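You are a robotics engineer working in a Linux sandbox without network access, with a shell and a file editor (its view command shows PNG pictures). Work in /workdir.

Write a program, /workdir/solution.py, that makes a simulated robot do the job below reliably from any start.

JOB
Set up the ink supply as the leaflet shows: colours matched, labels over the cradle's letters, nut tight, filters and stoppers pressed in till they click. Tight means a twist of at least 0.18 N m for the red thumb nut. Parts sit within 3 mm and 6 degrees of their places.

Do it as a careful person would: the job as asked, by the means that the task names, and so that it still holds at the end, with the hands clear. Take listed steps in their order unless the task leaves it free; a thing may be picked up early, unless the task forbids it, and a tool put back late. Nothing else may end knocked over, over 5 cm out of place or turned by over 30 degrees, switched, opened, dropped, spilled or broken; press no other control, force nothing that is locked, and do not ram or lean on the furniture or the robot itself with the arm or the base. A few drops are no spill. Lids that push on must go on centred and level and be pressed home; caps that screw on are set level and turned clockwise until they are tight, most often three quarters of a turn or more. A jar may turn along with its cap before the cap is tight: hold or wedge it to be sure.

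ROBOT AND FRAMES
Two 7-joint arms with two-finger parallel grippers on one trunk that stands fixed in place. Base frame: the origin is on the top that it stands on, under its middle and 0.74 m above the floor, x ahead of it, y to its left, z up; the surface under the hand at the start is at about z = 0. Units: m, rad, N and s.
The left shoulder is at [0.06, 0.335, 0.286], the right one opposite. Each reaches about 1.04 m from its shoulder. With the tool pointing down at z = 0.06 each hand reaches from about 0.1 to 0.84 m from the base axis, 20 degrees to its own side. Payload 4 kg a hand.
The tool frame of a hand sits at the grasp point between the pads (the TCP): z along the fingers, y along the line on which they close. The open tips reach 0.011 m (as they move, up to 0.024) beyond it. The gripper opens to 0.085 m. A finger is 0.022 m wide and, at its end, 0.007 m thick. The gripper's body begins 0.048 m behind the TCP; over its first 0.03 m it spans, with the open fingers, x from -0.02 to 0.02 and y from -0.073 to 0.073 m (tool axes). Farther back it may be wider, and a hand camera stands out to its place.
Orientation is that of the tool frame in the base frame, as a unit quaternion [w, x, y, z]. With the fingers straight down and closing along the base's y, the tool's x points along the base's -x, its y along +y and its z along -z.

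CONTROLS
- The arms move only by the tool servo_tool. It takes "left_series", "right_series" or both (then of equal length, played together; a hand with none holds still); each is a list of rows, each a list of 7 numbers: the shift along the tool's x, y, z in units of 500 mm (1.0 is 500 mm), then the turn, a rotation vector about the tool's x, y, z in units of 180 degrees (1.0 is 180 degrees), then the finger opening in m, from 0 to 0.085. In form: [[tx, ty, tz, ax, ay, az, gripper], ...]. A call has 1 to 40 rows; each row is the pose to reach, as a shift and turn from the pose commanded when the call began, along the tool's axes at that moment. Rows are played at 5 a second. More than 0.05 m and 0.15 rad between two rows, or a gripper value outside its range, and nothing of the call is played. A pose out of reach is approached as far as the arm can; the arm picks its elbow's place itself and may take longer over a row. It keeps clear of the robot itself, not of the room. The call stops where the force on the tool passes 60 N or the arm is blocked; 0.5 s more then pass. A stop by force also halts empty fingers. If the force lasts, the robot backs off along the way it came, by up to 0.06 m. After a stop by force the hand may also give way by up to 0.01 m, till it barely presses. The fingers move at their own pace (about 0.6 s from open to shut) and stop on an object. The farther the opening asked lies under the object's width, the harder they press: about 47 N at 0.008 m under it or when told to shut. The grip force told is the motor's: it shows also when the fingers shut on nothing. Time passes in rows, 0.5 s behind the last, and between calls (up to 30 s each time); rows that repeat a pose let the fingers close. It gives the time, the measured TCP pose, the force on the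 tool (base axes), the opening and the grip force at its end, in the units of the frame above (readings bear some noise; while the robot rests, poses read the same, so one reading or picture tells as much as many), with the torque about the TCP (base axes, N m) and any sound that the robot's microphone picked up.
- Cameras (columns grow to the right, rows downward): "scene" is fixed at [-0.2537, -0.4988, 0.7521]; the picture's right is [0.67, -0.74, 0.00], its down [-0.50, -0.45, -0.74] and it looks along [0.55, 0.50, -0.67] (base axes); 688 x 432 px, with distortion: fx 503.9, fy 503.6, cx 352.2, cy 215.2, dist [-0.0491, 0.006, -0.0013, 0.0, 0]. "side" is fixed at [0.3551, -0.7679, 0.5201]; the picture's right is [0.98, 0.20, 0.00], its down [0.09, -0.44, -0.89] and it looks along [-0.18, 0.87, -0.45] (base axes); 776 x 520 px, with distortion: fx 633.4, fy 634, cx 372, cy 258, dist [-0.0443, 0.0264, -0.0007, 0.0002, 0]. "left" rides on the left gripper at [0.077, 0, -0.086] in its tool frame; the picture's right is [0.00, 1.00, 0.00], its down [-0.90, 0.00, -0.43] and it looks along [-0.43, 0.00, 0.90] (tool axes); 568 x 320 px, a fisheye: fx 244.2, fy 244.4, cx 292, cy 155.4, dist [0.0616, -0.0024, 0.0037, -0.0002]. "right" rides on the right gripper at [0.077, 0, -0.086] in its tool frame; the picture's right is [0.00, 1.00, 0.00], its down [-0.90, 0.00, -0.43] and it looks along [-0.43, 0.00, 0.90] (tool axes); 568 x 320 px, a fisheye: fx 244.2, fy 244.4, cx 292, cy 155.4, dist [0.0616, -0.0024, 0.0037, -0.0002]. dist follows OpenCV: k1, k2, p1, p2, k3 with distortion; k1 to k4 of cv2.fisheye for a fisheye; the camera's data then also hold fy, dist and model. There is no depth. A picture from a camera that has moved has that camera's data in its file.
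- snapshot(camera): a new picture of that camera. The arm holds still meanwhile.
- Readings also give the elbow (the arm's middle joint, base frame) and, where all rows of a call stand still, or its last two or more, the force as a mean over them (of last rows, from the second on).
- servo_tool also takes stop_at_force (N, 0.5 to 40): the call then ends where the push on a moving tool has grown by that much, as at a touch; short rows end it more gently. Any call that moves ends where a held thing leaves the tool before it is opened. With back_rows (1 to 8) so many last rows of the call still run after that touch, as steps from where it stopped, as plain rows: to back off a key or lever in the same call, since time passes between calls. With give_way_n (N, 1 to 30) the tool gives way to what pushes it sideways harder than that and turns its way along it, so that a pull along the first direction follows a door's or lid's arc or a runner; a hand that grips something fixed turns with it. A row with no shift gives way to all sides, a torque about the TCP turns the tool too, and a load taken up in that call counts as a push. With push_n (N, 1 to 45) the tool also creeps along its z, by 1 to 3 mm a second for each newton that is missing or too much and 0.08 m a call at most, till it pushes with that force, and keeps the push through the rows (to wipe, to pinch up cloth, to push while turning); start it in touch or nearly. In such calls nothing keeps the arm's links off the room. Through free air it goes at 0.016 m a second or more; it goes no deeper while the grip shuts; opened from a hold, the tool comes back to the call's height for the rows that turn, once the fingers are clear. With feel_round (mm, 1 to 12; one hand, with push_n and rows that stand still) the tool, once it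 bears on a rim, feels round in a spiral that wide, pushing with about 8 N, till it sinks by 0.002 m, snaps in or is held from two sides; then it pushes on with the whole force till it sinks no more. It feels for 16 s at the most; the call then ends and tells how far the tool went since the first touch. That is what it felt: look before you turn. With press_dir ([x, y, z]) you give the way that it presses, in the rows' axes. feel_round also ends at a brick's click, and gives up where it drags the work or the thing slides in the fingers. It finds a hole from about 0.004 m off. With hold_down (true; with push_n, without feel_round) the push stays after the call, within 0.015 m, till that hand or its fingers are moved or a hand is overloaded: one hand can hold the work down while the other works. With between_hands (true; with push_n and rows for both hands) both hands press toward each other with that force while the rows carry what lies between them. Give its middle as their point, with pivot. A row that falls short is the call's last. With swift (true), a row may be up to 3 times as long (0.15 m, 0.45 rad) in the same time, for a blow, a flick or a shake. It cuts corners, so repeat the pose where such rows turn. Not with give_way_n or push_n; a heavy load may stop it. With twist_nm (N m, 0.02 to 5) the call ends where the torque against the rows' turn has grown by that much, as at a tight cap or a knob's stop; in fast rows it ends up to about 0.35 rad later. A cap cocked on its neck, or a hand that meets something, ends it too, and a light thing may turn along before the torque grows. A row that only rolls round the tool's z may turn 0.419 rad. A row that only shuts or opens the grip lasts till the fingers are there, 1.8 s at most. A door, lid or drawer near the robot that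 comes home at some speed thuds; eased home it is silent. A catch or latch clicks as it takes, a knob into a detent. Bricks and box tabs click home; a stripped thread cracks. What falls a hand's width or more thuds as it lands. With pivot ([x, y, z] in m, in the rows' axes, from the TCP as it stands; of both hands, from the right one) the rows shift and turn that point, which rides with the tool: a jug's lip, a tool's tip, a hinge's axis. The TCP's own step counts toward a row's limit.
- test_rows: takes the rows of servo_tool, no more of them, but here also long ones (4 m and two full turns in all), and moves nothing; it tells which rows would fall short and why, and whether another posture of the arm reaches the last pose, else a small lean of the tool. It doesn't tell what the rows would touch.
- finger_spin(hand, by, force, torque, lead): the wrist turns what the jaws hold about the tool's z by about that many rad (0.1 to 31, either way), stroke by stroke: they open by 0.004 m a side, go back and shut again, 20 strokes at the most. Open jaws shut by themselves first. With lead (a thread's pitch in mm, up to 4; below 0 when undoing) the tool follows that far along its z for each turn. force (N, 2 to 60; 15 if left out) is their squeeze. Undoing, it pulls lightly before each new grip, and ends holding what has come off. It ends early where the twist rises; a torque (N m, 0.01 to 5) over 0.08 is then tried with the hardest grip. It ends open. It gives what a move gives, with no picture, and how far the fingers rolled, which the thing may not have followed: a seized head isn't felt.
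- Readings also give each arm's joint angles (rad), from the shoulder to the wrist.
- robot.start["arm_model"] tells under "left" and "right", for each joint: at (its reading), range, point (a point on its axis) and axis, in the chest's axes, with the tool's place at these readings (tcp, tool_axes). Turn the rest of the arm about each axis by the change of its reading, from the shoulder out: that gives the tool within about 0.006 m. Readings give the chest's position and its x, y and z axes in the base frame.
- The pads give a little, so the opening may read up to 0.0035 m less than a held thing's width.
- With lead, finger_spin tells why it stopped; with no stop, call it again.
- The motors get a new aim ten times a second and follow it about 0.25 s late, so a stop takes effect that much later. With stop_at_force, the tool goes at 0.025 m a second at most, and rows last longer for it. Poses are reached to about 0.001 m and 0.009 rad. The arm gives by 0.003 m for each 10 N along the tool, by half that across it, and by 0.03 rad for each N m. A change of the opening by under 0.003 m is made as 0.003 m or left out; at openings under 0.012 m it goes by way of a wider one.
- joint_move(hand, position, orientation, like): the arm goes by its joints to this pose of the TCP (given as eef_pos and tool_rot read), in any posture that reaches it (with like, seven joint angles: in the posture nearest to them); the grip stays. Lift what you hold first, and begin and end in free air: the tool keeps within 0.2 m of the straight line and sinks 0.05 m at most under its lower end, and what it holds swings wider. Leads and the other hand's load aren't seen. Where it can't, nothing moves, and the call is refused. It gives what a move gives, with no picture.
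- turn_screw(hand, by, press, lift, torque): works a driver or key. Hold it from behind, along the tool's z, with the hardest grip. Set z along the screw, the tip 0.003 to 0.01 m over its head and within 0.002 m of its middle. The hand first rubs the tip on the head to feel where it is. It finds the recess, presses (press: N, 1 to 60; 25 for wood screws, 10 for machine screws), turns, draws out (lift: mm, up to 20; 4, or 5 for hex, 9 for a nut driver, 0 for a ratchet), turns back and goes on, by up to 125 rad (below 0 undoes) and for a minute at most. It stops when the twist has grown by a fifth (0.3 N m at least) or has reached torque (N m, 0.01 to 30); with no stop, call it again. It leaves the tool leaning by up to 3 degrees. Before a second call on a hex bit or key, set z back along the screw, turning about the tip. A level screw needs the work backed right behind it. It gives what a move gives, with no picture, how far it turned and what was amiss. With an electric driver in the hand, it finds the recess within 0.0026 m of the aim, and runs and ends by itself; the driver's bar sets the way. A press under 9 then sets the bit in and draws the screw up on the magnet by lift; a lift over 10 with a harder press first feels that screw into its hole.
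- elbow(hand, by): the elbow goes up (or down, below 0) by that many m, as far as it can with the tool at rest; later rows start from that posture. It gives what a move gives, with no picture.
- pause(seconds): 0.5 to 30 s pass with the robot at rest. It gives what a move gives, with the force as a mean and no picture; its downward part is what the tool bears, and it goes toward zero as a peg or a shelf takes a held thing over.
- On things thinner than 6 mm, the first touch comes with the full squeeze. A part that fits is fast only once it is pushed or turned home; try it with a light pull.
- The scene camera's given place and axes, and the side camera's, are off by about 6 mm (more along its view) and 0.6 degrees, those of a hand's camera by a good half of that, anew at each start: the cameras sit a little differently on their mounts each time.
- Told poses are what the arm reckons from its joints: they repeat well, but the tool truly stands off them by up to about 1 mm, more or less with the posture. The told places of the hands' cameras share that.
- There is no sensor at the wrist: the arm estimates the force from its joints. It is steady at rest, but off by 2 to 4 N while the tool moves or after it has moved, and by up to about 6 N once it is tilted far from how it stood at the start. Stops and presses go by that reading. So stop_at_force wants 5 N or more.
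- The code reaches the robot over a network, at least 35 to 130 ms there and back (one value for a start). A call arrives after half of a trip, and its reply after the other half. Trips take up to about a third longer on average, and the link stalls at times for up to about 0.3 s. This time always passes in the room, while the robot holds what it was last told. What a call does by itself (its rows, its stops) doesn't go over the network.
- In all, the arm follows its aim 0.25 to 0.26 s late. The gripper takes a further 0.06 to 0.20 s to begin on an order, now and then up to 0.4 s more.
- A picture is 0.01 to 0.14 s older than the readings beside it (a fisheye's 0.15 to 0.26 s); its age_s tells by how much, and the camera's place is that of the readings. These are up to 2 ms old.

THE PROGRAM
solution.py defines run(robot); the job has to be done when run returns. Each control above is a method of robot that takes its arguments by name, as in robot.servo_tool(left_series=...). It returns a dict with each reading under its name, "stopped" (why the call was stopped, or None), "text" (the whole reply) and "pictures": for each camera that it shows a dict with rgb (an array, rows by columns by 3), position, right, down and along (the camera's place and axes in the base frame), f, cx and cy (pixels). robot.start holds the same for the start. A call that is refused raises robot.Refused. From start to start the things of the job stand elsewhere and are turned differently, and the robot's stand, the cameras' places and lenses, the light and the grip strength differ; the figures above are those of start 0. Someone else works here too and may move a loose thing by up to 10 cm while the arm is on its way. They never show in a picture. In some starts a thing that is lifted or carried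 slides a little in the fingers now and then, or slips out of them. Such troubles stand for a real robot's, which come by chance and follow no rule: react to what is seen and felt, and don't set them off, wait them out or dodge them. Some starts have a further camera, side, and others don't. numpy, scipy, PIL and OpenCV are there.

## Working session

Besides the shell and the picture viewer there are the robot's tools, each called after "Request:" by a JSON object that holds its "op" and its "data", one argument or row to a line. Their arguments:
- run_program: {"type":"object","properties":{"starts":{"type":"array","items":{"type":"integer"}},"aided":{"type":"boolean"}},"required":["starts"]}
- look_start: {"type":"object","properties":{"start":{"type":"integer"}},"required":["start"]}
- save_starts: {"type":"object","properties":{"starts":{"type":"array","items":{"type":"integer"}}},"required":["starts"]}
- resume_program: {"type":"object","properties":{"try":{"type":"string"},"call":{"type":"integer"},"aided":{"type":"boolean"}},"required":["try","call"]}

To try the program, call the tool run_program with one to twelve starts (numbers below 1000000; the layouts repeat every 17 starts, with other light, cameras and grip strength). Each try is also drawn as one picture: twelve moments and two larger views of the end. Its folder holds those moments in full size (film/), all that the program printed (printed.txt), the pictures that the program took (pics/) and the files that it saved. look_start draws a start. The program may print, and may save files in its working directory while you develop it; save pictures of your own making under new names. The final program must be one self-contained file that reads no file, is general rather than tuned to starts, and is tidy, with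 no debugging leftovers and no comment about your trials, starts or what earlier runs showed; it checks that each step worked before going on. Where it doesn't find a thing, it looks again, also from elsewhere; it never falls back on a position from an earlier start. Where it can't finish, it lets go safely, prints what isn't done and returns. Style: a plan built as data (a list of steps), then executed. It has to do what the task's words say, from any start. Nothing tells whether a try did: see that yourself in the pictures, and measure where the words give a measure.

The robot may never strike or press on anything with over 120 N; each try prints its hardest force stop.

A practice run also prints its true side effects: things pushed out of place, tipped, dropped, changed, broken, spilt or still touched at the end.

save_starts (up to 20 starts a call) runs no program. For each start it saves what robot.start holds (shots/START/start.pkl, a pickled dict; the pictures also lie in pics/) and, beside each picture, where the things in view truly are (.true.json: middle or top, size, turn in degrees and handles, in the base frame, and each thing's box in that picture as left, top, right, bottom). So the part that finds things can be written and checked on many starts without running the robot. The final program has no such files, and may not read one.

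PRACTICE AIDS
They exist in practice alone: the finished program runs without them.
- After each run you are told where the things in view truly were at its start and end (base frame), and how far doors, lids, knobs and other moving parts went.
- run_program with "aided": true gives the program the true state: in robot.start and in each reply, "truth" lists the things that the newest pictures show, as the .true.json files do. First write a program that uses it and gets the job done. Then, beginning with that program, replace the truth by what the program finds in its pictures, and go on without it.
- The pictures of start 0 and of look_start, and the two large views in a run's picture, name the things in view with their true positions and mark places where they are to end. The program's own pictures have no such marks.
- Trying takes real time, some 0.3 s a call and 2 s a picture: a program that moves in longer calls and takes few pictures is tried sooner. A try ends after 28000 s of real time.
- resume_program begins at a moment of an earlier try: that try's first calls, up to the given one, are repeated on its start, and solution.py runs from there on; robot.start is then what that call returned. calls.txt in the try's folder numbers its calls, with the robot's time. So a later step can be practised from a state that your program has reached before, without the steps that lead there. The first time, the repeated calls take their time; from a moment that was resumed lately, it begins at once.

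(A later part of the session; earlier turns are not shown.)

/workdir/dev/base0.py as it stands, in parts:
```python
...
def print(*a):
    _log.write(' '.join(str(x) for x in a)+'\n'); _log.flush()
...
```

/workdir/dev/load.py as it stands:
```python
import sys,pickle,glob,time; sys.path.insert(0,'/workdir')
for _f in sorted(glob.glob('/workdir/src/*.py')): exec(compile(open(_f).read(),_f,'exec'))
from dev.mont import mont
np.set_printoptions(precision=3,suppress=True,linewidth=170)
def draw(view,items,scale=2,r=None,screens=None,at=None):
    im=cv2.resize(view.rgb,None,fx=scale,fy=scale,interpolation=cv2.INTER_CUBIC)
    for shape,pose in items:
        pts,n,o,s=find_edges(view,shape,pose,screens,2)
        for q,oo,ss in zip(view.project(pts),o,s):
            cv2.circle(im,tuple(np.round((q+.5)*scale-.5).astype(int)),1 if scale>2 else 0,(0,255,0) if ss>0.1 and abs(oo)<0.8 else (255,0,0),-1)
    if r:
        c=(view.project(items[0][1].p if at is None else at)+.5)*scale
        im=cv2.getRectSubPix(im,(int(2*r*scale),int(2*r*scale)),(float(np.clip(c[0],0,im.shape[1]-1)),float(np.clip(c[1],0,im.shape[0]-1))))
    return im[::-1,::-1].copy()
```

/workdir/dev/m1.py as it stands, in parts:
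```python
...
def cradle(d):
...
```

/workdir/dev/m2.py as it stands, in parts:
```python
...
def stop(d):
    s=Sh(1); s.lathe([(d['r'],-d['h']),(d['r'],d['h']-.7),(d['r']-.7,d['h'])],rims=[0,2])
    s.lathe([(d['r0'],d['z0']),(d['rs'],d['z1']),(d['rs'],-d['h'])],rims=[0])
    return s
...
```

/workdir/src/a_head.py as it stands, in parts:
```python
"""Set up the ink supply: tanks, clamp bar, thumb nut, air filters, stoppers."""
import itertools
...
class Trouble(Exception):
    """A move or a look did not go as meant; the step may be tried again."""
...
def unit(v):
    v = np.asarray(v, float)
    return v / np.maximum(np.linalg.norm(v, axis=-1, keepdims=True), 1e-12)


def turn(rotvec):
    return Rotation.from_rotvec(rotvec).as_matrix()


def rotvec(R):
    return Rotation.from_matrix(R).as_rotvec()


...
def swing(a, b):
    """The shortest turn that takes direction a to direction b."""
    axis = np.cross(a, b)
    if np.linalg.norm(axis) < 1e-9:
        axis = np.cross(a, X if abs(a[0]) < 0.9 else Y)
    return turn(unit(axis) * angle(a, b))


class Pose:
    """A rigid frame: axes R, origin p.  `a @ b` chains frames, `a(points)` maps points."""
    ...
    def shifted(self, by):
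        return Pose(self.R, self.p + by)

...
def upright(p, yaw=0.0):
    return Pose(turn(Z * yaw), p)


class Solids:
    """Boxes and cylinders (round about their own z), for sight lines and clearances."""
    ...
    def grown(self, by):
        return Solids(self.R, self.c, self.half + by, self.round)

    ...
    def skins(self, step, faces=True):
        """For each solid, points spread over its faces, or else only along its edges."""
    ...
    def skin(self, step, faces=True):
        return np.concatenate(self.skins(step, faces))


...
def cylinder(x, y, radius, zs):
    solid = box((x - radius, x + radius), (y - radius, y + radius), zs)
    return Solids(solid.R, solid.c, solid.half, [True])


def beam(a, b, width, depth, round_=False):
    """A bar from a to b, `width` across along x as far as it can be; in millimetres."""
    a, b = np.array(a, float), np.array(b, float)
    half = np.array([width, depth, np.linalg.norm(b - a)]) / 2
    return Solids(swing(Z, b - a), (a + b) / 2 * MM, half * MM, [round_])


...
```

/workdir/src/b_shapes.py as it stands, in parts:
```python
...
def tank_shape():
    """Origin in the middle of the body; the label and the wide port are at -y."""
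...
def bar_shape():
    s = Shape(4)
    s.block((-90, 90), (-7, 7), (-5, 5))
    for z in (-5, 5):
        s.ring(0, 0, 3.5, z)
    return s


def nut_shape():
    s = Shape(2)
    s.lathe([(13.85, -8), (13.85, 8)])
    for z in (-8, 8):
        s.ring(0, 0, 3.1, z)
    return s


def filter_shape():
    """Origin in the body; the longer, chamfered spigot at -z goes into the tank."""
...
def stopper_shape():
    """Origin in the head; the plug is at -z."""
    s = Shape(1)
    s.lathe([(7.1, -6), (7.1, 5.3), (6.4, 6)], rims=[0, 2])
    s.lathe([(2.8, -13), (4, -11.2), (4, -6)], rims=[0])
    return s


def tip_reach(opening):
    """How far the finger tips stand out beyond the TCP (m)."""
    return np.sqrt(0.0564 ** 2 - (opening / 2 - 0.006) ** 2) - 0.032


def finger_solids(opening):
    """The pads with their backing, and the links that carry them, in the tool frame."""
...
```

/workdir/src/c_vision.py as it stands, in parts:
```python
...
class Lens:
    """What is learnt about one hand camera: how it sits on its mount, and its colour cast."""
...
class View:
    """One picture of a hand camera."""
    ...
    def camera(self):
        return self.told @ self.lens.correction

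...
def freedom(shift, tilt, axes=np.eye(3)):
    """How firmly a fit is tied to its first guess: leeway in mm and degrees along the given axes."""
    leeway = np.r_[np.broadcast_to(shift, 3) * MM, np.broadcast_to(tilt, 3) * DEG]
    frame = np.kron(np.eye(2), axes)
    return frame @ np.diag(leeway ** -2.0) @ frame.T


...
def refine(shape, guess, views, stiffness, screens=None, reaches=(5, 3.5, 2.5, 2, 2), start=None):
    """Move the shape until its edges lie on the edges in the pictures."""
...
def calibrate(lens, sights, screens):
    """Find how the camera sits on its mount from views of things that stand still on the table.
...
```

```bash
cd /workdir && cat > src/d_arm.py <<'EOF'

# ---------------------------------------------------------------- the arms

OPEN = 0.085
DOWN = np.diag([-1.0, 1.0, -1.0])


def zyz(R):
    """Both ways of making up each turn from turns about z, y and z."""
    first, last = np.arctan2(R[:, 1, 2], R[:, 0, 2]), np.arctan2(R[:, 2, 1], -R[:, 2, 0])
    middle = np.arccos(np.clip(R[:, 2, 2], -1, 1))
    return np.c_[first, middle, last], np.c_[first + np.pi, -middle, last + np.pi]


def between(a, b, share):
    return Pose(a.R @ turn(share * rotvec(a.R.T @ b.R)), a.p + share * (b.p - a.p))


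class Chain:
    """The joints of one arm."""

    def __init__(self, start, hand):
        model = start["arm_model"][hand]
        chest = Pose(np.array(start["chest axes"]).T, start["chest position"])
        self.at, self.limits = np.array(model["at"]), np.array(model["range"]).T
        self.points, self.axes = chest(model["point"]), unit(np.array(model["axis"]) @ chest.R.T)
        self.tool = chest @ Pose(Rotation.from_matrix(np.array(model["tool_axes"]).T).as_matrix(), model["tcp"])
        points, axes, self.raised = self.place(np.zeros(7))
        self.signs = np.sign([axis @ (Z, Y)[j % 2] for j, axis in enumerate(axes)])
        self.shoulder = np.r_[points[0, :2], points[1, 2]]
        self.lengths = np.diff(np.r_[points[1::2, 2], self.raised.p[2]])

    def place(self, q):
        """The joints' places and axes and the tool's pose at these joint angles."""
        frame, points, axes = Pose(), [], []
        for point, axis, R in zip(self.points, self.axes, turn(self.axes * (q - self.at)[:, None])):
            points.append(frame(point))
            axes.append(frame.R @ axis)
            frame = frame @ Pose(R, point - R @ point)
        return np.array(points), np.array(axes), frame @ self.tool

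    def postures(self, pose):
        """Joint angles, near enough for planning, that reach the pose with the elbow up; and their strain."""
        upper, fore, hand = self.lengths
        span = pose.p - hand * pose.R[:, 2] - self.shoulder
        reach, ahead = np.linalg.norm(span), unit(span)
        if not upper - fore + 0.05 < reach < upper + fore - 0.03:
            return np.zeros((0, 7)), np.zeros(0)
        swivel = np.linspace(-0.9, 0.9, 19)
        lift = np.arccos((upper ** 2 + reach ** 2 - fore ** 2) / (2 * upper * reach))
        bend = np.arccos((reach ** 2 - upper ** 2 - fore ** 2) / (2 * upper * fore))
        side = unit(np.cross(Z, ahead))
        R = turn(swivel[:, None] * ahead) @ np.c_[np.cross(side, ahead), side, ahead] @ turn(-lift * Y)
        wrists = zyz((R @ turn(bend * Y)).transpose(0, 2, 1) @ pose.R @ self.raised.R.T)
        q = np.concatenate([np.c_[a, 0 * swivel + bend, b] for a in zyz(R) for b in wrists])
        q = (q * self.signs + np.pi) % (2 * np.pi) - np.pi
        slack = np.minimum(q - self.limits[0], self.limits[1] - q)
        slack[:, 5] = np.minimum(slack[:, 5], np.abs(q[:, 5]))
        strain = 1.5 * np.tile(swivel, 4) ** 2 + 12 * (np.maximum(0.5 - slack, 0) ** 2).sum(1) + 0.1 * q[:, 2] ** 2
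        keep = slack.min(1) > 0.15
        return q[keep], strain[keep]

    def follow(self, q, a, b):
        """The joint angles with which a straight move from a to b would end, or None if it cannot be made."""
        distance, turning = a.gap(b)
        for share in np.linspace(0, 1, 2 + int(max(distance / 0.05, turning / 0.15)))[1:]:
            options, strain = self.postures(between(a, b, share))
            jumps = np.linalg.norm(options - q, axis=1)
            if not len(options) or jumps.min() > 0.6:
                return None
            q = options[np.argmin(jumps + 0.1 * strain)]
        return q

    def limbs(self, q):
        """Solids round the whole arm at these joint angles."""
        points, _, tool = self.place(q)
        corners = np.array([self.shoulder * [1, 1, 0], self.shoulder, points[3], points[5], tool.p]) / MM
        return sum((beam(a, b, 120, 120, True).grown([0, 0, 0.03]) for a, b in zip(corners, corners[1:])), Solids())


class Link:
    """The line to the robot, with its newest readings."""

    def __init__(self, robot):
        self.robot, self.readings = robot, robot.start

    def call(self, control, **arguments):
        try:
            self.readings = getattr(self.robot, control)(**arguments)
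        except self.robot.Refused as refusal:
            raise Trouble(f"{control} was refused: {refusal}") from None
        return self.readings


class Arm:
    """One arm with its hand and camera."""

    def __init__(self, link, hand):
        self.link, self.hand = link, hand
        self.chain, self.lens = Chain(link.readings, hand), Lens()
        self.opening = OPEN
        self.load = None        # the part in the fingers
        self.hold = None        # its pose in the tool frame

    def read(self, name):
        return np.array(self.link.readings[f"{self.hand}_{name}"])

    @property
    def pose(self):
        return Pose(Rotation.from_quat(np.roll(self.read("tool_rot"), -1)).as_matrix(), self.read("eef_pos"))

    @property
    def joints(self):
        return self.read("joint angles")

    @property
    def width(self):
        return float(self.read("gripper_width"))

    def glide(self, target, opening=None, stride=0.04, rest=0, **options):
        """A straight move; `rest` adds rows that stand still at the end."""
        self.opening = self.opening if opening is None else float(np.clip(opening, 0, OPEN))
        move = self.pose.inv() @ target
        shift, turning = move.p, rotvec(move.R)
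        count = int(np.clip(max(np.linalg.norm(shift) / stride, np.linalg.norm(turning) / 0.14), 0, 39 - rest)) + 1
        shares = np.minimum(np.arange(1, count + rest + 1) / count, 1)
        rows = [[*(share * shift / 0.5).tolist(), *(share * turning / np.pi).tolist(), self.opening] for share in shares]
        return self.link.call("servo_tool", **{f"{self.hand}_series": rows}, **options)

    def shift(self, by, **options):
        return self.glide(self.pose.shifted(by), **options)

    def grip(self, opening, rest=1):
        return self.glide(self.pose, opening, rest=rest)

    def sweep(self, target, posture):
        """A move by the joints, through free air."""
        quaternion = np.roll(Rotation.from_matrix(target.R).as_quat(), 1)
        return self.link.call("joint_move", hand=self.hand, position=target.p.tolist(),
                              orientation=quaternion.tolist(), like=posture.tolist())

    def look(self):
        picture = self.link.robot.snapshot(camera=self.hand)["pictures"][self.hand]
        return View(picture, self.lens, min(self.width, OPEN))
EOF
cat > dev/t2.py <<'EOF'
exec(open('/workdir/dev/load.py').read())
s=pickle.load(open('shots/0/start.pkl','rb'))
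print([k for k in s])
for h in HANDS:
    c=Chain(s,h); print(c.signs,c.shoulder,c.lengths,c.limits,c.raised.R,c.place(np.zeros(7))[1])
    rng=np.random.default_rng(0); errs=[]
    t=time.time()
    for i in range(200):
        P=Pose(turn(rng.normal(size=3)*.4)@turn(Z*rng.uniform(-3,3))@DOWN,rng.uniform([.15,-.3,.02],[.5,.3,.3]))
        q,st=c.postures(P)
        if len(q): errs.append(c.place(q[st.argmin()])[2].gap(P)+(st.min(),))
    print(time.time()-t,len(errs),np.max(errs,0),np.mean(errs,0))
EOF
python3 dev/t2.py
```

```text
['stopped', 'text', 'clock', 'left_eef_pos', 'left_tool_rot', 'left_ft_force', 'left_ft_torque', 'left_gripper_width', 'left_gripper_force', 'left_joint angles', 'left_elbow', 'right_eef_pos', 'right_tool_rot', 'right_ft_force', 'right_ft_torque', 'right_gripper_width', 'right_gripper_force', 'right_joint angles', 'right_elbow', 'chest position', 'chest axes', 'pictures', 'arm_model']
[-1.  1.  1.  1.  1.  1.  1.] [0.06  0.33  0.286] [0.421 0.314 0.31 ] [[-3.054 -2.199 -3.054  0.035 -3.054 -2.042 -3.054]
 [ 3.054  2.199  3.054  2.531  3.054  2.042  3.054]] [[-1.     0.001  0.   ]
 [-0.001 -1.    -0.   ]
 [ 0.    -0.     1.   ]] [[ 0.     0.    -1.   ]
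 [-0.     1.     0.   ]
 [-0.     0.     1.   ]
 [-0.     1.     0.   ]
 [-0.     0.     1.   ]
 [-0.001  1.    -0.   ]
 [ 0.    -0.     1.   ]]
0.0677642822265625 147 [0.017 0.001 1.632] [0.002 0.001 0.215]
[ 1.  1. -1.  1. -1.  1. -1.] [ 0.06  -0.33   0.286] [0.421 0.314 0.31 ] [[-3.054 -2.199 -3.054  0.035 -3.054 -2.042 -3.054]
 [ 3.054  2.199  3.054  2.531  3.054  2.042  3.054]] [[-1.     0.001  0.   ]
 [-0.001 -1.    -0.   ]
 [ 0.    -0.     1.   ]] [[ 0.  0.  1.]
 [-0.  1.  0.]
 [-0. -0. -1.]
 [-0.  1.  0.]
 [-0. -0. -1.]
 [-0.  1. -0.]
 [-0. -0. -1.]]
0.0697793960571289 167 [0.01  0.001 1.376] [0.002 0.001 0.143]
```

```bash
cd /workdir && cat > dev/t3.py <<'EOF'
exec(open('/workdir/dev/load.py').read())
for st in range(0,17,2):
  s=pickle.load(open(f'shots/{st}/start.pkl','rb'))
  class R: start=s
  for h in HANDS:
    a=Arm(Link(R),h); v=View(s['pictures'][h],a.lens,0.085)
    m=a.pose.inv()@v.told; d=CAMERA_MOUNT.inv()@m
    print(st,h,m.p*1000,rotvec(d.R)*1000,v.focal,v.centre,v.rgb.shape,s['chest position'],a.chain.shoulder)
EOF
python3 dev/t3.py; sed -n 61,300p truth_all.txt | grep -E "^--|stopper|filter" | awk '{printf "%s|", $0} END {print ""}' | sed 's/  */ /g; s/air filter/F/g; s/ stopper//g; s/--/\n/g; s/\[[^]]*\]//g'
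```

```text
0 left [ 76.6     0.082 -85.4  ] [ 0.    -0.314 -0.344] [244.2 244.4] [292.  155.4] (320, 568, 3) [-0.0001, 0.0001, 0.2858] [0.06  0.33  0.286]
0 right [ 76.2    -0.827 -86.502] [-0.089 -0.518 -1.886] [244.2 244.4] [292.  155.4] (320, 568, 3) [-0.0001, 0.0001, 0.2858] [ 0.06  -0.33   0.286]
2 left [ 77.3  -0.3 -85.5] [-2.193 -1.113 -0.412] [244.2 244.4] [292.  155.4] (320, 568, 3) [0.0001, 0.0001, 0.2858] [0.06  0.33  0.286]
2 right [ 77.302   0.845 -86.7  ] [-2.193 -0.209 -0.095] [244.2 244.4] [292.  155.4] (320, 568, 3) [0.0001, 0.0001, 0.2858] [ 0.06  -0.33   0.286]
4 left [ 76.6   0.2 -85.7] [-1.251  0.067 -0.519] [244.2 244.4] [292.  155.4] (320, 568, 3) [0.0001, -0.0, 0.2858] [0.06  0.33  0.286]
4 right [ 76.5  -1.  -86.5] [-1.612  0.039 -0.614] [244.2 244.4] [292.  155.4] (320, 568, 3) [0.0001, -0.0, 0.2858] [ 0.06  -0.33   0.286]
6 left [ 77.37   -0.7   -85.145] [-1.867  1.765 -0.66 ] [244.2 244.4] [292.  155.4] (320, 568, 3) [0.0002, 0.0, 0.2859] [0.06  0.33  0.286]
6 right [ 77.5   1.  -86.3] [-2.236  0.264  0.26 ] [244.2 244.4] [292.  155.4] (320, 568, 3) [0.0002, 0.0, 0.2859] [ 0.06  -0.33   0.286]
8 left [ 77.3    -0.145 -85.6  ] [-1.208 -0.547  0.147] [244.2 244.4] [292.  155.4] (320, 568, 3) [-0.0, 0.0001, 0.2858] [0.06  0.33  0.286]
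8 right [ 76.698   1.253 -86.2  ] [-1.697 -0.766 -0.486] [244.2 244.4] [292.  155.4] (320, 568, 3) [-0.0, 0.0001, 0.2858] [ 0.06  -0.33   0.286]
10 left [ 76.499   0.453 -85.7  ] [-2.772 -1.753  0.136] [244.2 244.4] [292.  155.4] (320, 568, 3) [0.0001, -0.0002, 0.2858] [0.06  0.33  0.286]
10 right [ 76.457  -1.174 -86.609] [-1.746 -0.889 -1.081] [244.2 244.4] [292.  155.4] (320, 568, 3) [0.0001, -0.0002, 0.2858] [ 0.06  -0.33   0.286]
12 left [ 76.528  -0.253 -85.653] [-1.982 -0.615 -0.61 ] [244.2 244.4] [292.  155.4] (320, 568, 3) [-0.0, -0.0001, 0.2857] [0.06  0.33  0.286]
12 right [ 76.827  -0.6   -86.354] [-1.354 -0.493  0.261] [244.2 244.4] [292.  155.4] (320, 568, 3) [-0.0, -0.0001, 0.2857] [ 0.06  -0.33   0.286]
14 left [ 77.3  -0.3 -85.7] [-1.655  0.151 -1.606] [244.2 244.4] [292.  155.4] (320, 568, 3) [-0.0001, 0.0, 0.2857] [0.06  0.33  0.286]
14 right [ 77.    1.2 -86.5] [-1.655 -0.318 -1.178] [244.2 244.4] [292.  155.4] (320, 568, 3) [-0.0001, 0.0, 0.2857] [ 0.06  -0.33   0.286]
16 left [ 76.9  -1.  -85.3] [-1.075  1.617 -1.053] [244.2 244.4] [292.  155.4] (320, 568, 3) [0.0001, 0.0, 0.2857] [0.06  0.33  0.286]
16 right [ 77.899   0.683 -86.201] [-2.082  1.465  0.582] [244.2 244.4] [292.  155.4] (320, 568, 3) [0.0001, 0.0, 0.2857] [ 0.06  -0.33   0.286]
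 cyan 0.201 -0.336 0.007 27.0 91 | magenta 0.285 -0.486 0.007 29.0 91 | yellow 0.242 -0.428 0.016 142.0 91 |
 4 | F 0.235 -0.184 0.024 90.0 0 | F 0.235 -0.1 0.024 90.0 0 | F 0.323 -0.183 0.017 -73.0 91 | F 0.342 -0.118 0.017 -31.0 91 | black 0.14 -0.152 0.016 31.0 91 | cyan 0.076 -0.14 0.007 147.0 91 | magenta 0.085 -0.184 0.007 64.0 91 | yellow 0.101 -0.237 0.007 -5.0 91 |
 5 | F 0.213 0.006 0.017 98.0 91 | F 0.287 -0.197 0.017 167.0 91 | F 0.39 0.17 0.017 -42.0 91 | F 0.397 -0.006 0.017 -145.0 91 | black 0.139 -0.284 0.007 -164.0 91 | cyan 0.091 -0.139 0.007 -89.0 91 | magenta 0.101 -0.183 0.007 30.0 91 | yellow 0.175 -0.1 0.022 90.0 0 |
 6 | F 0.367 -0.295 0.017 -85.0 91 | F 0.396 -0.392 0.017 -162.0 91 | F 0.478 -0.246 0.017 84.0 91 | F 0.495 -0.172 0.017 55.0 91 | black 0.23 -0.458 0.016 17.0 91 | cyan 0.229 -0.415 0.016 -126.0 91 | magenta 0.234 -0.372 0.016 143.0 91 | yellow 0.21 -0.487 0.007 161.0 91 |
 7 | F 0.368 -0.624 0.017 11.0 91 | F 0.406 -0.542 0.017 -28.0 91 | F 0.439 -0.298 0.017 -63.0 91 | F 0.491 -0.344 0.017 54.0 91 | black 0.201 -0.617 0.007 -143.0 91 | cyan 0.229 -0.677 0.007 -123.0 91 | magenta 0.196 -0.674 0.007 -83.0 91 | yellow 0.212 -0.541 0.007 -35.0 91 |
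 8 | F 0.364 -0.382 0.018 -25.0 71 | F 0.448 -0.096 0.017 -87.0 91 | F 0.451 -0.195 0.017 -39.0 91 | F 0.478 -0.026 0.017 62.0 91 | black 0.244 -0.52 0.007 -128.0 91 | cyan 0.259 -0.48 0.007 -139.0 91 | magenta 0.243 -0.352 0.016 -86.0 91 | yellow 0.248 -0.571 0.007 -117.0 91 |
 9 | F 0.335 -0.342 0.024 90.0 0 | F 0.361 -0.294 0.018 13.0 116 | F 0.368 -0.404 0.017 -171.0 91 | F 0.431 -0.378 0.017 127.0 91 | black 0.184 -0.399 0.007 -95.0 91 | cyan 0.241 -0.338 0.016 -177.0 91 | magenta 0.207 -0.421 0.007 -120.0 91 | yellow 0.279 -0.485 0.007 18.0 91 |
 10 | F 0.366 -0.313 0.017 -93.0 91 | F 0.39 -0.415 0.017 -72.0 91 | F 0.436 -0.398 0.017 103.0 91 | F 0.44 -0.29 0.017 -116.0 91 | black 0.29 -0.495 0.007 -9.0 91 | cyan 0.237 -0.339 0.016 27.0 91 | magenta 0.263 -0.481 0.007 -71.0 91 | yellow 0.196 -0.435 0.007 -179.0 91 |
 11 | F 0.37 -0.278 0.017 -134.0 91 | F 0.372 -0.201 0.017 -5.0 91 | F 0.411 -0.194 0.017 -171.0 91 | F 0.425 -0.307 0.017 -139.0 91 | black 0.279 -0.415 0.007 107.0 91 | cyan 0.256 -0.356 0.016 158.0 91 | magenta 0.216 -0.396 0.007 -177.0 91 | yellow 0.207 -0.353 0.007 -133.0 91 |
 12 | F 0.235 -0.1 0.024 90.0 0 | F 0.341 -0.115 0.017 -154.0 91 | F 0.343 0.022 0.017 131.0 91 | F 0.343 0.142 0.017 110.0 91 | black 0.135 -0.252 0.016 170.0 91 | cyan 0.084 -0.183 0.007 143.0 91 | magenta 0.13 -0.167 0.016 -110.0 91 | yellow 0.132 -0.118 0.016 98.0 91 |
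 13 | F 0.322 -0.347 0.017 147.0 91 | F 0.338 -0.056 0.017 52.0 91 | F 0.357 -0.249 0.017 -161.0 91 | F 0.405 -0.063 0.017 103.0 91 | black 0.228 -0.434 0.007 44.0 91 | cyan 0.146 -0.306 0.007 -95.0 91 | magenta 0.193 -0.332 0.016 -59.0 91 | yellow 0.191 -0.374 0.016 -58.0 91 |
 14 | F 0.335 -0.426 0.024 90.0 0 | F 0.382 -0.407 0.017 -39.0 91 | F 0.419 -0.315 0.017 70.0 91 | F 0.442 -0.278 0.017 29.0 91 | black 0.188 -0.356 0.007 96.0 91 | cyan 0.198 -0.453 0.007 -8.0 91 | magenta 0.247 -0.451 0.016 -52.0 91 | yellow 0.246 -0.406 0.016 110.0 91 |
 15 | F 0.307 -0.125 0.017 88.0 91 | F 0.362 -0.38 0.017 -84.0 91 | F 0.38 -0.294 0.017 -24.0 91 | F 0.445 -0.423 0.017 -4.0 91 | black 0.176 -0.346 0.007 -63.0 91 | cyan 0.246 -0.35 0.016 -35.0 91 | magenta 0.301 -0.458 0.016 163.0 91 | yellow 0.243 -0.449 0.016 114.0 91 |
 16 | F 0.408 -0.633 0.017 -135.0 91 | F 0.443 -0.537 0.017 -161.0 91 | F 0.471 -0.415 0.017 -75.0 91 | F 0.487 -0.353 0.017 31.0 91 | black 0.25 -0.732 0.007 -110.0 91 | cyan 0.217 -0.53 0.01 -117.0 180 | magenta 0.199 -0.62 0.007 127.0 91 | yellow 0.213 -0.555 0.007 -56.0 91 |
```

```bash
cd /workdir && cat > src/e_bench.py <<'EOF'

# ---------------------------------------------------------------- what stands where

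@dataclass(eq=False)
class Kind:
    """One sort of part.  Lengths are in metres along its own z, from its origin."""
    shape: Shape
    foot: float             # its lower end
    depth: float            # how far it goes in, from the first touch to its seat
    round: bool = False     # whether any turn about its z is as good as another
    radius: float = 0.0     # of the piece that the fingers take, if it is a plug
    half: float = 0.0       # half the length of that piece


TANK = Kind(tank_shape(), -42 * MM, (CRADLE_TOP - SLOT_FLOOR) * MM)
BAR = Kind(bar_shape(), -5 * MM, 23 * MM)
NUT = Kind(nut_shape(), -8 * MM, 13 * MM, True)
FILTER = Kind(filter_shape(), -12 * MM, 7 * MM, True, 8 * MM, 5 * MM)
STOPPER = Kind(stopper_shape(), -13 * MM, 7 * MM, True, 7.1 * MM, 6 * MM)


@dataclass(eq=False)
class Part:
    name: str
    kind: Kind
    colour: str
    pose: Pose = None       # where it was last seen; None while it is lost or carried
    fitted: bool = False


class Body:
    """Solids together with points on them, so that gaps can be measured from either side."""

    def __init__(self, solids, points):
        self.solids, self.points = solids, points

    def __add__(self, other):
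        return Body(self.solids + other.solids, np.r_[self.points, other.points])

    def placed(self, pose):
        return Body(self.solids.placed(pose), pose(self.points))

    def gap(self, other):
        """The least distance from a smaller body, as far as it is under a few centimetres."""
        low, high = other.points.min(0) - 0.04, other.points.max(0) + 0.04
        points = self.points[((self.points > low) & (self.points < high)).all(1)]
        near = self.solids.near((low + high) / 2, np.linalg.norm(high - low) / 2)
        return min(near.distance(other.points).min(), other.solids.distance(points).min(initial=1))


def body(solids, step=0.008, faces=False):
    return Body(solids, solids.skin(step, faces))


@lru_cache(None)
def shape_body(shape):
    return body(shape.solids, 0.012)


@lru_cache(None)
def finger_body(opening_mm):
    pads, links = finger_solids(opening_mm * MM)
    return body(pads, 0.006) + body((links + PALM).grown(2 * MM), 0.02)


WRIST_BODY = body(WRIST.grown(8 * MM), 0.035, faces=True)
TRUNK = (cylinder(0, 0, 70, (0, 80)) + box((-130, 90), (-40, 40), (70, 125)) + beam((0, 0, 115), (-100, 0, 550), 60, 60, True)
         + cylinder(60, 330, 55, (0, 340)) + cylinder(60, -330, 55, (0, 340)))
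TABLE = box((-1000, 1500), (-1500, 1500), (-500, 0))
# What shares the table with the board, from the board's middle: two trays, the leaflet's stand, the walls.
NEIGHBOURS = (box((-155, 110), (384, 410), (0, 72)) + box((-155, 110), (410, 710), (0, 125))
              + box((-175, 95), (-790, -468), (0, 110))
              + box((145, 400), (-310, 310), (0, 10)) + beam((245, 0, -70), (460, 0, 225), 236, 630)
              + box((390, 600), (-1500, 1500), (0, 1500)) + box((-1000, 600), (-1200, -980), (0, 1500)))


class Bench:
    """The kit on the table, as far as it has been seen."""

    def __init__(self):
        self.board = None
        self.cradle = None
        self.parts = []

    def things(self, but=None):
        """The shape and pose of everything of the kit that has been found."""
        found = [(BOARD, self.board), (CRADLE, self.cradle)]
        found += [(part.kind.shape, part.pose) for part in self.parts if part is not but]
        return [(shape, pose) for shape, pose in found if pose is not None]

    def room(self):
        return TRUNK if self.board is None else TRUNK + NEIGHBOURS.placed(upright(self.board.p))

    def screens(self, but=None, cradle=True):
        """What may hide an edge from a camera."""
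        solids = [shape.solids.placed(pose) for shape, pose in self.things(but)[1:] if cradle or shape is not CRADLE]
        return sum(solids, TRUNK)

    def obstacles(self, but=None):
        fixed = Body(TABLE + self.room(), TRUNK.skin(0.03, faces=False))
        return sum((shape_body(shape).placed(pose) for shape, pose in self.things(but)), fixed)

    def move_cradle(self, pose):
        """Note the cradle's new place; what is fitted to it goes along."""
        for part in self.parts:
            if part.fitted:
                part.pose = pose @ self.cradle.inv() @ part.pose
        self.cradle = pose

    def level(self, point):
        """The height of the table, board or rack under a point."""
        column = np.array([[*point[:2], z] for z in (18.5 * MM, 8.5 * MM)])
        inside = BOARD.solids.placed(self.board).distance(column) < 0
        return 19 * MM if inside[0] else BOARD_TOP if inside[1] else 0.0


# ---------------------------------------------------------------- ways of holding a part

@dataclass
class Grip:
    tool: Pose              # the tool in the part's frame
    width: float
    cost: float

    @property
    def opening(self):
        """How far the fingers are apart on their way to the part."""
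        return self.width + 0.012


def grips_at(tips, pointing, closing, width, cost):
    """The two grips, camera to either side, that put the middle between the finger tips at `tips`."""
    return [Grip(Pose(np.c_[np.cross(y, pointing), y, pointing], tips - pointing * tip_reach(width)), width, cost)
            for y in (closing, -closing)]


def spins(count):
    return [upright((0, 0, 0), 2 * np.pi * k / count) for k in range(count)]


def plug_grips(part):
    """Grips on a filter or stopper; the hand leans from its axis so that a lying one can be stood up."""
    kind, up = part.kind, part.pose.R[2]
    grips = []

    def add(side, lean, along, corner, cost):
        pointing = -np.cos(lean) * Z - np.sin(lean) * side
        edge = np.cos(lean) * side - np.sin(lean) * Z
        tips = -along * Z + (11 * MM - corner) * edge
        grips.extend(grips_at(tips, pointing, np.cross(Z, side), 2 * kind.radius, cost))

    if abs(up[2]) < 0.8:
        for lean, (inset, spare) in itertools.product(np.array([30, 40, 50, 62, 75, 89]) * DEG, ((2, 2), (3.5, 3.5))):
            corner = (kind.radius - spare * MM) / np.cos(lean)
            along = kind.half - inset * MM + max(corner - 22 * MM, 0) * np.sin(lean)
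            add(unit(up * [1, 1, 0]), lean, along, corner, 0.25 * spare + abs(lean - 40 * DEG))
    for spin in spins(12) if abs(up[2]) >= 0.8 else []:
        if up[2] > 0:
            for lean in (0, 20 * DEG, 35 * DEG):
                add(spin.R[0], lean, kind.half - 2 * MM, 11 * MM, lean)
        else:
            for lean in (120 * DEG, 130 * DEG):
                add(spin.R[0], lean, -0.5 * MM, 2.5 * MM / np.cos(lean), lean)
    return grips


def grips_for(part):
    if part.kind is TANK:
        ways = itertools.product(((Y, 0.048), (X, 0.030)), np.array([0, 15, -15, 30, -30, 45, -45, 60, -60]) * DEG, (14, 5))
        grips = []
        for (closing, width), lean, depth in ways:
            pointing = turn(closing * lean) @ -Z
            cost = 1.5 * abs(lean) + (14 - depth) / 10
            grips += grips_at(28 * MM * Z + depth * MM * pointing, pointing, closing, width, cost)
        return grips
    if part.kind is BAR:
        return grips_at(-3 * MM * Z, -Z, Y, 0.014, 0)
    if part.kind is NUT:
        return [grips_at(-4 * MM * Z, -Z, spin.R[0], 0.0277, 0)[0] for spin in spins(12)]
    return plug_grips(part)
EOF
cat > dev/t4.py <<'EOF'
exec(open('/workdir/dev/load.py').read())
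for k in range(4,5): print(NEIGHBOURS.skins(1,False)[k]*1000)
print(len(finger_body(20).points),len(WRIST_BODY.points),len(shape_body(CRADLE).points),len(shape_body(BOARD).points),len(shape_body(TANK.shape).points),len(shape_body(FILTER.shape).points))
EOF
python3 dev/t4.py
```

```text
[[ 149.639 -315.      -0.5  ]
 [ 364.639 -315.     294.5  ]
 [ 340.361 -315.    -139.5  ]
 [ 555.361 -315.     155.5  ]
 [ 149.639  315.      -0.5  ]
 [ 364.639  315.     294.5  ]
 [ 340.361  315.    -139.5  ]
 [ 555.361  315.     155.5  ]]
380 318 292 424 116 128
```

```bash
cd /workdir && sed -i 's/236, 630)/236, 680)/; s/box((145, 400), (-310, 310), (0, 10))/box((145, 400), (-340, 340), (0, 10))/' src/e_bench.py && cat > src/f_pilot.py <<'EOF'

# ---------------------------------------------------------------- moving about

CRUISE = 0.165      # the hand and its load cross the table no lower than this


def hand_body(opening, load=None, hold=None):
    hand = finger_body(int(round(opening / MM))) + WRIST_BODY
    return hand if load is None else hand + shape_body(load.kind.shape).placed(hold)


def raised(pose, hand, extra=0.0):
    """The pose lifted straight up to where the hand may cross the table."""
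    return pose.shifted(Z * (max(CRUISE - pose(hand.points)[:, 2].min(), 0) + extra))


def eye_pose(target, distance, heading, pitch, aside=0.18):
    """The tool pose whose camera looks at the target, pitched from straight down toward the heading.

    The target shows `aside` rad from the picture's middle, away from the fingers."""
    sight = turn(Z * heading) @ turn(-pitch * Y)
    lean = np.arcsin(-CAMERA_MOUNT.R[0, 2]) - aside
    R = sight @ turn(lean * Y) @ DOWN
    return Pose(R, target + distance * sight[:, 2] - R @ CAMERA_MOUNT.p)


class Pilot:
    """Takes the hands from place to place, one at a time, clear of everything known."""

    def __init__(self, robot, bench):
        link = Link(robot)
        self.arms, self.bench = [Arm(link, hand) for hand in HANDS], bench
        self.active = None

    def other(self, arm):
        return self.arms[arm is self.arms[0]]

    def park_pose(self, arm):
        side = np.sign(arm.chain.shoulder[1])
        return Pose(turn(Z * side * 1.1) @ DOWN, (0.2, side * 0.66, 0.36))

    def ease(self, arm, pose, hand):
        """How awkward it is for the arm to come down on this pose, and the postures to come down from."""
        q, strain = arm.chain.postures(pose)
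        order = np.argsort(strain + 0.06 * np.abs(q - arm.joints).sum(1))[:3]
        tops = [(strain[k], arm.chain.follow(q[k], pose, raised(pose, hand))) for k in order]
        tops = [(cost, top) for cost, top in tops if top is not None]
        return (tops[0][0], [top for _, top in tops]) if tops else (np.inf, [])

    def engage(self, arm):
        """Put the other arm aside before this one works."""
        if self.active is not arm:
            self.park(self.other(arm))
            self.active = arm

    def park(self, arm):
        if arm.pose.gap(self.park_pose(arm))[0] > 0.02:
            self._travel(arm, self.park_pose(arm))

    def travel(self, arm, target, opening=None, onward=None):
        """Bring the tool to a pose in free air, in a posture from which it can go on to `onward`."""
        self.engage(arm)
        self._travel(arm, target, opening, onward)

    def _travel(self, arm, target, opening=None, onward=None):
        opening = arm.opening if opening is None else opening
        hand = hand_body(max(arm.width, opening), arm.load, arm.hold)
        other = self.other(arm)
        obstacles = self.bench.obstacles(arm.load) + body(other.chain.limbs(other.joints), 0.1)
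        if not self._straight(arm, target, onward or target, hand, obstacles):
            start, route = self._route(arm, target, onward or target, hand, obstacles)
            if start.gap(arm.pose)[0] > 0.004:
                self._expect(arm, arm.glide(start), start)
            for pose, posture in route:
                self._expect(arm, arm.sweep(pose, posture), pose)
        self._expect(arm, arm.glide(target, opening, rest=1), target)

    @staticmethod
    def _expect(arm, reply, pose):
        distance, turning = arm.pose.gap(pose)
        if reply["stopped"] or distance > 0.008 or turning > 0.06:
            raise Trouble(f"the {arm.hand} hand fell short of its aim ({reply['stopped'] or 'out of reach'})")

    @staticmethod
    def _straight(arm, target, onward, hand, obstacles):
        """Whether a short straight move will do."""
        start = arm.pose
        distance, turning = start.gap(target)
        if distance > 0.35 or turning > 1.1:
            return False
        q = arm.chain.follow(arm.joints, start, target)
        if q is None or arm.chain.follow(q, target, onward) is None:
            return False
        shares = np.linspace(0, 1, 3 + int(distance / 0.015 + turning / 0.1))
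        gaps = [obstacles.gap(hand.placed(between(start, target, share))) for share in shares]
        return min(gaps) >= min(0.015, gaps[0] - 0.001, gaps[-1] - 0.001)

    def _route(self, arm, target, onward, hand, obstacles):
        """Where to rise to, and the moves by the joints that lead from there to above the target."""
        chain = arm.chain
        postures, strain = chain.postures(onward)
        postures = postures[np.argsort(strain + 0.06 * np.abs(postures - arm.joints).sum(1))[:4]]
        for detour, extra in itertools.product((False, True), (0, 0.06, 0.14)):
            start, end = raised(arm.pose, hand, extra), raised(target, hand, extra)
            first = chain.follow(arm.joints, arm.pose, start) if start.gap(arm.pose)[0] > 0.004 else arm.joints
            for last in (chain.follow(q, onward, end) for q in postures if first is not None):
                for stops in [] if last is None else self._waypoints(arm, first, last) if detour else [[]]:
                    route = stops + [(end, last)]
                    legs = zip([first] + [q for _, q in route], [q for _, q in route])
                    if all(self._sweep_is_clear(chain, a, b, hand, obstacles) for a, b in legs):
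                        return start, route
        raise Trouble(f"no clear way for the {arm.hand} arm")

    @staticmethod
    def _waypoints(arm, first, last):
        """Single stops high over the table, those on the shortest detours first."""
        side, stops = np.sign(arm.chain.shoulder[1]), []
        for y, spin in itertools.product((-0.1, 0.15, 0.4), spins(6)):
            pose = Pose(spin.R @ DOWN, (0.33, side * y, 0.36))
            q, strain = arm.chain.postures(pose)
            stops += [(np.abs(q[k] - first).max() + np.abs(q[k] - last).max(), pose, q[k]) for k in np.argsort(strain)[:1]]
        return [[stop[1:]] for stop in sorted(stops, key=lambda stop: stop[0])[:6]]

    @staticmethod
    def _sweep_is_clear(chain, a, b, hand, obstacles):
        gaps, tools = [], []
        for share in np.linspace(0, 1, 3 + int(np.abs(b - a).max() / 0.08)):
            joints, _, tool = chain.place(a + share * (b - a))
            forearm = obstacles.solids.distance(np.linspace(joints[3], joints[5], 5)).min() - 0.06
            gaps.append(min(obstacles.gap(hand.placed(tool)), forearm))
            tools.append(tool.p)
        tools = np.array(tools)
        way = unit(tools[-1] - tools[0])
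        straying = np.linalg.norm(tools - tools[0] - np.outer((tools - tools[0]) @ way, way), axis=1).max()
        sinking = min(tools[0, 2], tools[-1, 2]) - tools[:, 2].min()
        return min(gaps) >= min(0.025, gaps[0] - 0.003, gaps[-1] - 0.003) and straying < 0.18 and sinking < 0.04

    def look_from(self, arm, pose):
        self.travel(arm, pose, OPEN)
        return arm.look()
EOF
cat > dev/build.py <<'EOF'
import sys,glob
src=''.join(open(f).read() for f in sorted(glob.glob('/workdir/src/*.py')))
for t in sys.argv[1:]: src+='\n\n'+open(f'/workdir/dev/{t}.py').read()
open('/workdir/solution.py','w').write(src); compile(src,'solution.py','exec'); print(len(src.splitlines()),'lines')
EOF
cat > dev/trace.py <<'EOF'
# ---- development tracing
import pickle, time, sys, traceback, builtins
np.set_printoptions(precision=2, suppress=True, linewidth=200)
_log = open('log.txt', 'w'); _T = {'n': 0, 'pics': [], 'truth': {}, 'clock': 0, 't0': time.time()}
def log(*a):
    _log.write('[%d %.0f] ' % (_T['n'], _T['clock']) + ' '.join(str(x) for x in a) + '\n'); _log.flush()
def fmt(P): return '%s z%s' % (P.p * 1000, P.R[:, 2]) + ' yaw %.1f' % (P.yaw / DEG)
def dfmt(P): return '%s mm %s deg' % (P.p * 1000, rotvec(P.R) / DEG)
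class Spy:
    def __init__(s, robot): s.r = robot; s.start = robot.start; s.Refused = robot.Refused; s.last = robot.start
    def __getattr__(s, name):
        def f(**k):
            try: r = getattr(s.r, name)(**k)
            except s.r.Refused as e:
                log('  REFUSED', name, e); raise
            _T['n'] += 1
            if name == 'snapshot':
                c = k['camera']; p = dict(r['pictures'][c]); p.update(cam=c, n=_T['n'], truth=r.get('truth'), opening=s.last.get(c + '_gripper_width'),
                    tool=(s.last.get(c + '_eef_pos'), s.last.get(c + '_tool_rot')))
                _T['pics'].append(p); log('  snap', c, '#%d' % (len(_T['pics']) - 1))
            elif name != 'test_rows':
                h = k.get('hand') or ('left' if 'left_series' in k else 'right'); s.last = r; _T['clock'] = r['clock']
                o = {a: b for a, b in k.items() if a not in ('left_series', 'right_series', 'position', 'orientation', 'like', 'hand')}
                extra = {a: b for a, b in r.items() if not a.startswith(('left', 'right', 'chest', 'clock', 'text', 'pictures', 'truth')) and b is not None}
                tail = [l for l in r['text'].split('\n') if not l.startswith(('left', 'right', 'chest', 'clock'))] if _T.get('text') else ''
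                log('  ', name[:5], h[0], o or '', 'p', np.array(r[h + '_eef_pos']) * 1000, 'F', np.array(r[h + '_ft_force']).round(0), 'w %.1f' % (r[h + '_gripper_width'] * 1000),
                    ('q %s' % np.array(r[h + '_joint angles'])) if name == 'joint_move' or _T.get('q') else '', extra or '', tail or '')
            return r
        return f
def save_log():
    pickle.dump(_T['pics'], open('log.pkl', 'wb')); log('real time %.0f' % (time.time() - _T['t0']))
EOF
cat > dev/exp1.py <<'EOF'
def measure(pil,arm,shape,guess,views,screens=None,shift=(4,4,1),tilt=(.3,.3,3)):
    f=refine(shape,guess,views,freedom(shift,tilt),screens,reaches=(7,5,3.5,2.5,2,2))
    log('measure',fmt(f.pose),'sup %.2f n %d'%(f.support,f.count),'moved',dfmt(guess.inv()@f.pose)); return f.pose
def lookat(pil,arm,p,dist,ways):
    V=[]
    for heading,pitch in ways: V.append(pil.look_from(arm,eye_pose(p,dist,heading*DEG,pitch*DEG))); log('mount',dfmt(CAMERA_MOUNT.inv()@arm.pose.inv()@V[-1].told))
    return V
def pick(pil,arm,part,grip,squeeze=0.008):
    T=part.pose@grip.tool
    pil.travel(arm,T.shifted(Z*0.055),grip.opening,T)
    v=arm.look(); part.pose=measure(pil,arm,part.kind.shape,part.pose,[v],pil.bench.screens(part),(3,3,.5),(.3,.3,2))
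    T=part.pose@grip.tool
    arm.glide(T.shifted(Z*0.02)); arm.glide(T,stop_at_force=8); log('pick err',dfmt(T.inv()@arm.pose))
    arm.grip(grip.width-squeeze,3)
    arm.load=part; arm.hold=arm.pose.inv()@part.pose; arm.hold.p[1]=0; part.pose=None
    log('hold',dfmt(arm.hold)); arm.shift(Z*0.05)
def align(pil,arm,part,target_shape,target,seat,gap,screens):
    for k in range(4):
        v=arm.look()
        g=v.tool@arm.hold
        f=refine(part.kind.shape,g,[v],freedom((1.5,.5,1.5),(.5,3,.5),v.tool.R))
        held=f.pose; log('held sup %.2f n %d'%(f.support,f.count),'moved (tool axes)',(held.p-g.p)@v.tool.R*1000,rotvec(held.R@g.R.T)@v.tool.R/DEG)
        arm.hold=v.tool.inv()@held
        target=measure(pil,arm,target_shape,target,[v],screens+part.kind.shape.solids.placed(held),(2,2,1),(.3,.3,1))
        want=(target@seat).shifted(Z*(part.kind.depth+gap))
        if part.kind.round: want=Pose(swing(held.R[:,2],want.R[:,2])@held.R,want.p)
        T=want@held.inv()@arm.pose
        e=(want.p-held.p); log('align err',e*1000,rotvec(want.R@held.R.T)/DEG)
        if np.linalg.norm(e[:2])<0.0003 and want.gap(held)[1]<0.5*DEG: break
        arm.glide(T,rest=1)
    return target,held
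def run(robot):
    try: _run(Spy(robot))
    except Exception: log(traceback.format_exc())
    save_log()
def _run(robot):
    _T['text']=1;_T['q']=1
    bench=Bench(); pil=Pilot(robot,bench); arm=pil.arms[0]
    bench.board=upright((0.265,0.05,0)); bench.cradle=upright((0.235,0.091,0.009),-18*DEG)
    tanks={c:Part(c,TANK,c,upright((x,y,0.051),yaw*DEG)) for c,x,y,yaw in (('cyan',.282,.317,-172),('magenta',.205,.31,-90),('yellow',.36,.235,-37),('black',.238,.254,-91))}
    bar=Part('bar',BAR,'white',upright((.375,-.16,.023),-90*DEG)); nut=Part('nut',NUT,'red',upright((.398,-.012,.017)))
    bench.parts=list(tanks.values())+[bar,nut]
    c=bench.cradle.p+Z*0.04
    V=lookat(pil,arm,c,0.33,[(0,5)])+lookat(pil,arm,c,0.2,[(0,15),(90,25),(180,15),(-90,25)])
    P=calibrate(arm.lens,[(CRADLE,bench.cradle,V),(BOARD,bench.board,V)],[bench.screens(cradle=False),bench.screens()])
    bench.cradle,bench.board=P; log('cal',arm.lens.error*1000,fmt(P[0]),fmt(P[1]))
    for c in('yellow','cyan','magenta','black'):
        part=tanks[c]; log('=====',c)
        V=lookat(pil,arm,part.pose.p,0.2,[(0,25),(0,-15)])
        part.pose=measure(pil,arm,TANK.shape,part.pose,V,bench.screens(part))
        seat=upright((SLOT_X[c]*MM,0,(SLOT_FLOOR+42)*MM))
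        gs=grips_for(part)[:2]
        hand=hand_body(.06)
        grip=min(gs,key=lambda g:pil.ease(arm,part.pose@g.tool,hand)[0]+pil.ease(arm,bench.cradle@seat@g.tool,hand)[0])
        log('gap',bench.obstacles(part).gap(hand.placed(part.pose@grip.tool)))
        pick(pil,arm,part,grip,0.004)
        T=bench.cradle@seat@arm.hold.inv()
        pil.travel(arm,T.shifted(Z*(TANK.depth+0.008)),None,T)
        cr,held=align(pil,arm,part,CRADLE,bench.cradle,seat,0.006,bench.screens(cradle=False)); bench.move_cradle(cr)
        z0=arm.pose.p[2]
        arm.shift(-Z*0.045,stride=0.004,stop_at_force=7)
        log('bottom at',(arm.pose@arm.hold)((0,0,-.042))*1000-cr.p*1000)
        part.pose=arm.pose@arm.hold; part.fitted=True; arm.load=None
        arm.grip(0.06); arm.shift(Z*0.06,rest=1)
        v=arm.look(); part.pose=measure(pil,arm,TANK.shape,part.pose,[v],bench.screens(part),(1,1,1),(1,1,1))
        log('in cradle',dfmt(bench.cradle.inv()@part.pose))
    pickle.dump((bench.board.__dict__,bench.cradle.__dict__,{c:t.pose.__dict__ for c,t in tanks.items()},arm.lens.error),open('state.pkl','wb'))
EOF
python3 dev/build.py trace exp1
```

```text
1212 lines
```

Request:
{"op": "run_program", "data": {
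  "starts": [0],
  "aided": true
}}

```text
start 0: the program ran to its end; ended at 75 s after 45 calls; force stops 0; side effects: none; picture: runs/006_start0/film.png
truly, at the start (base frame, m): ink tank cradle middle [0.235, 0.091, 0.068], turned -18.0 degrees; cyan ink tank middle [0.282, 0.317, 0.057], turned -172.0 degrees; magenta ink tank middle [0.205, 0.31, 0.057], turned -90.0 degrees; yellow ink tank middle [0.36, 0.235, 0.057], turned -37.0 degrees; black ink tank middle [0.238, 0.254, 0.057], turned -91.0 degrees; clamp bar middle [0.375, -0.16, 0.023], turned -90.0 degrees; cyan stopper middle [0.1, -0.165, 0.007], turned 130.0 degrees; air filter middle [0.317, -0.031, 0.017], turned -98.0 degrees; magenta stopper middle [0.095, -0.232, 0.007], turned -116.0 degrees; air filter middle [0.217, -0.069, 0.018], turned 98.0 degrees; yellow stopper middle [0.175, -0.1, 0.022], turned 90.0 degrees; air filter middle [0.331, -0.195, 0.017], turned 97.0 degrees; black stopper middle [0.104, -0.198, 0.007], turned -28.0 degrees; air filter middle [0.251, -0.019, 0.017], turned 84.0 degrees; red thumb nut middle [0.398, -0.012, 0.017], turned -30.0 degrees; ink supply leaflet middle [0.534, 0.079, 0.133], turned -90.0 degrees
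truly, at the end (base frame, m): ink tank cradle middle [0.235, 0.091, 0.068], turned -18.0 degrees; cyan ink tank middle [0.282, 0.317, 0.057], turned -172.0 degrees; magenta ink tank middle [0.205, 0.31, 0.057], turned -90.0 degrees; yellow ink tank middle [0.267, 0.08, 0.069], turned -18.0 degrees; black ink tank middle [0.238, 0.254, 0.057], turned -91.0 degrees; clamp bar middle [0.375, -0.16, 0.023], turned -90.0 degrees; cyan stopper middle [0.1, -0.165, 0.007], turned 130.0 degrees; air filter middle [0.316, -0.031, 0.017], turned 179.0 degrees; magenta stopper middle [0.095, -0.232, 0.007], turned -116.0 degrees; air filter middle [0.217, -0.069, 0.018], turned 96.0 degrees; yellow stopper middle [0.175, -0.1, 0.022], turned 90.0 degrees; air filter middle [0.33, -0.195, 0.017], turned -180.0 degrees; black stopper middle [0.104, -0.198, 0.007], turned -28.0 degrees; air filter middle [0.25, -0.019, 0.017], turned 167.0 degrees; red thumb nut middle [0.398, -0.012, 0.017], turned -30.0 degrees; brown kit board middle [0.265, 0.05, 0.01], turned -90.0 degrees
```

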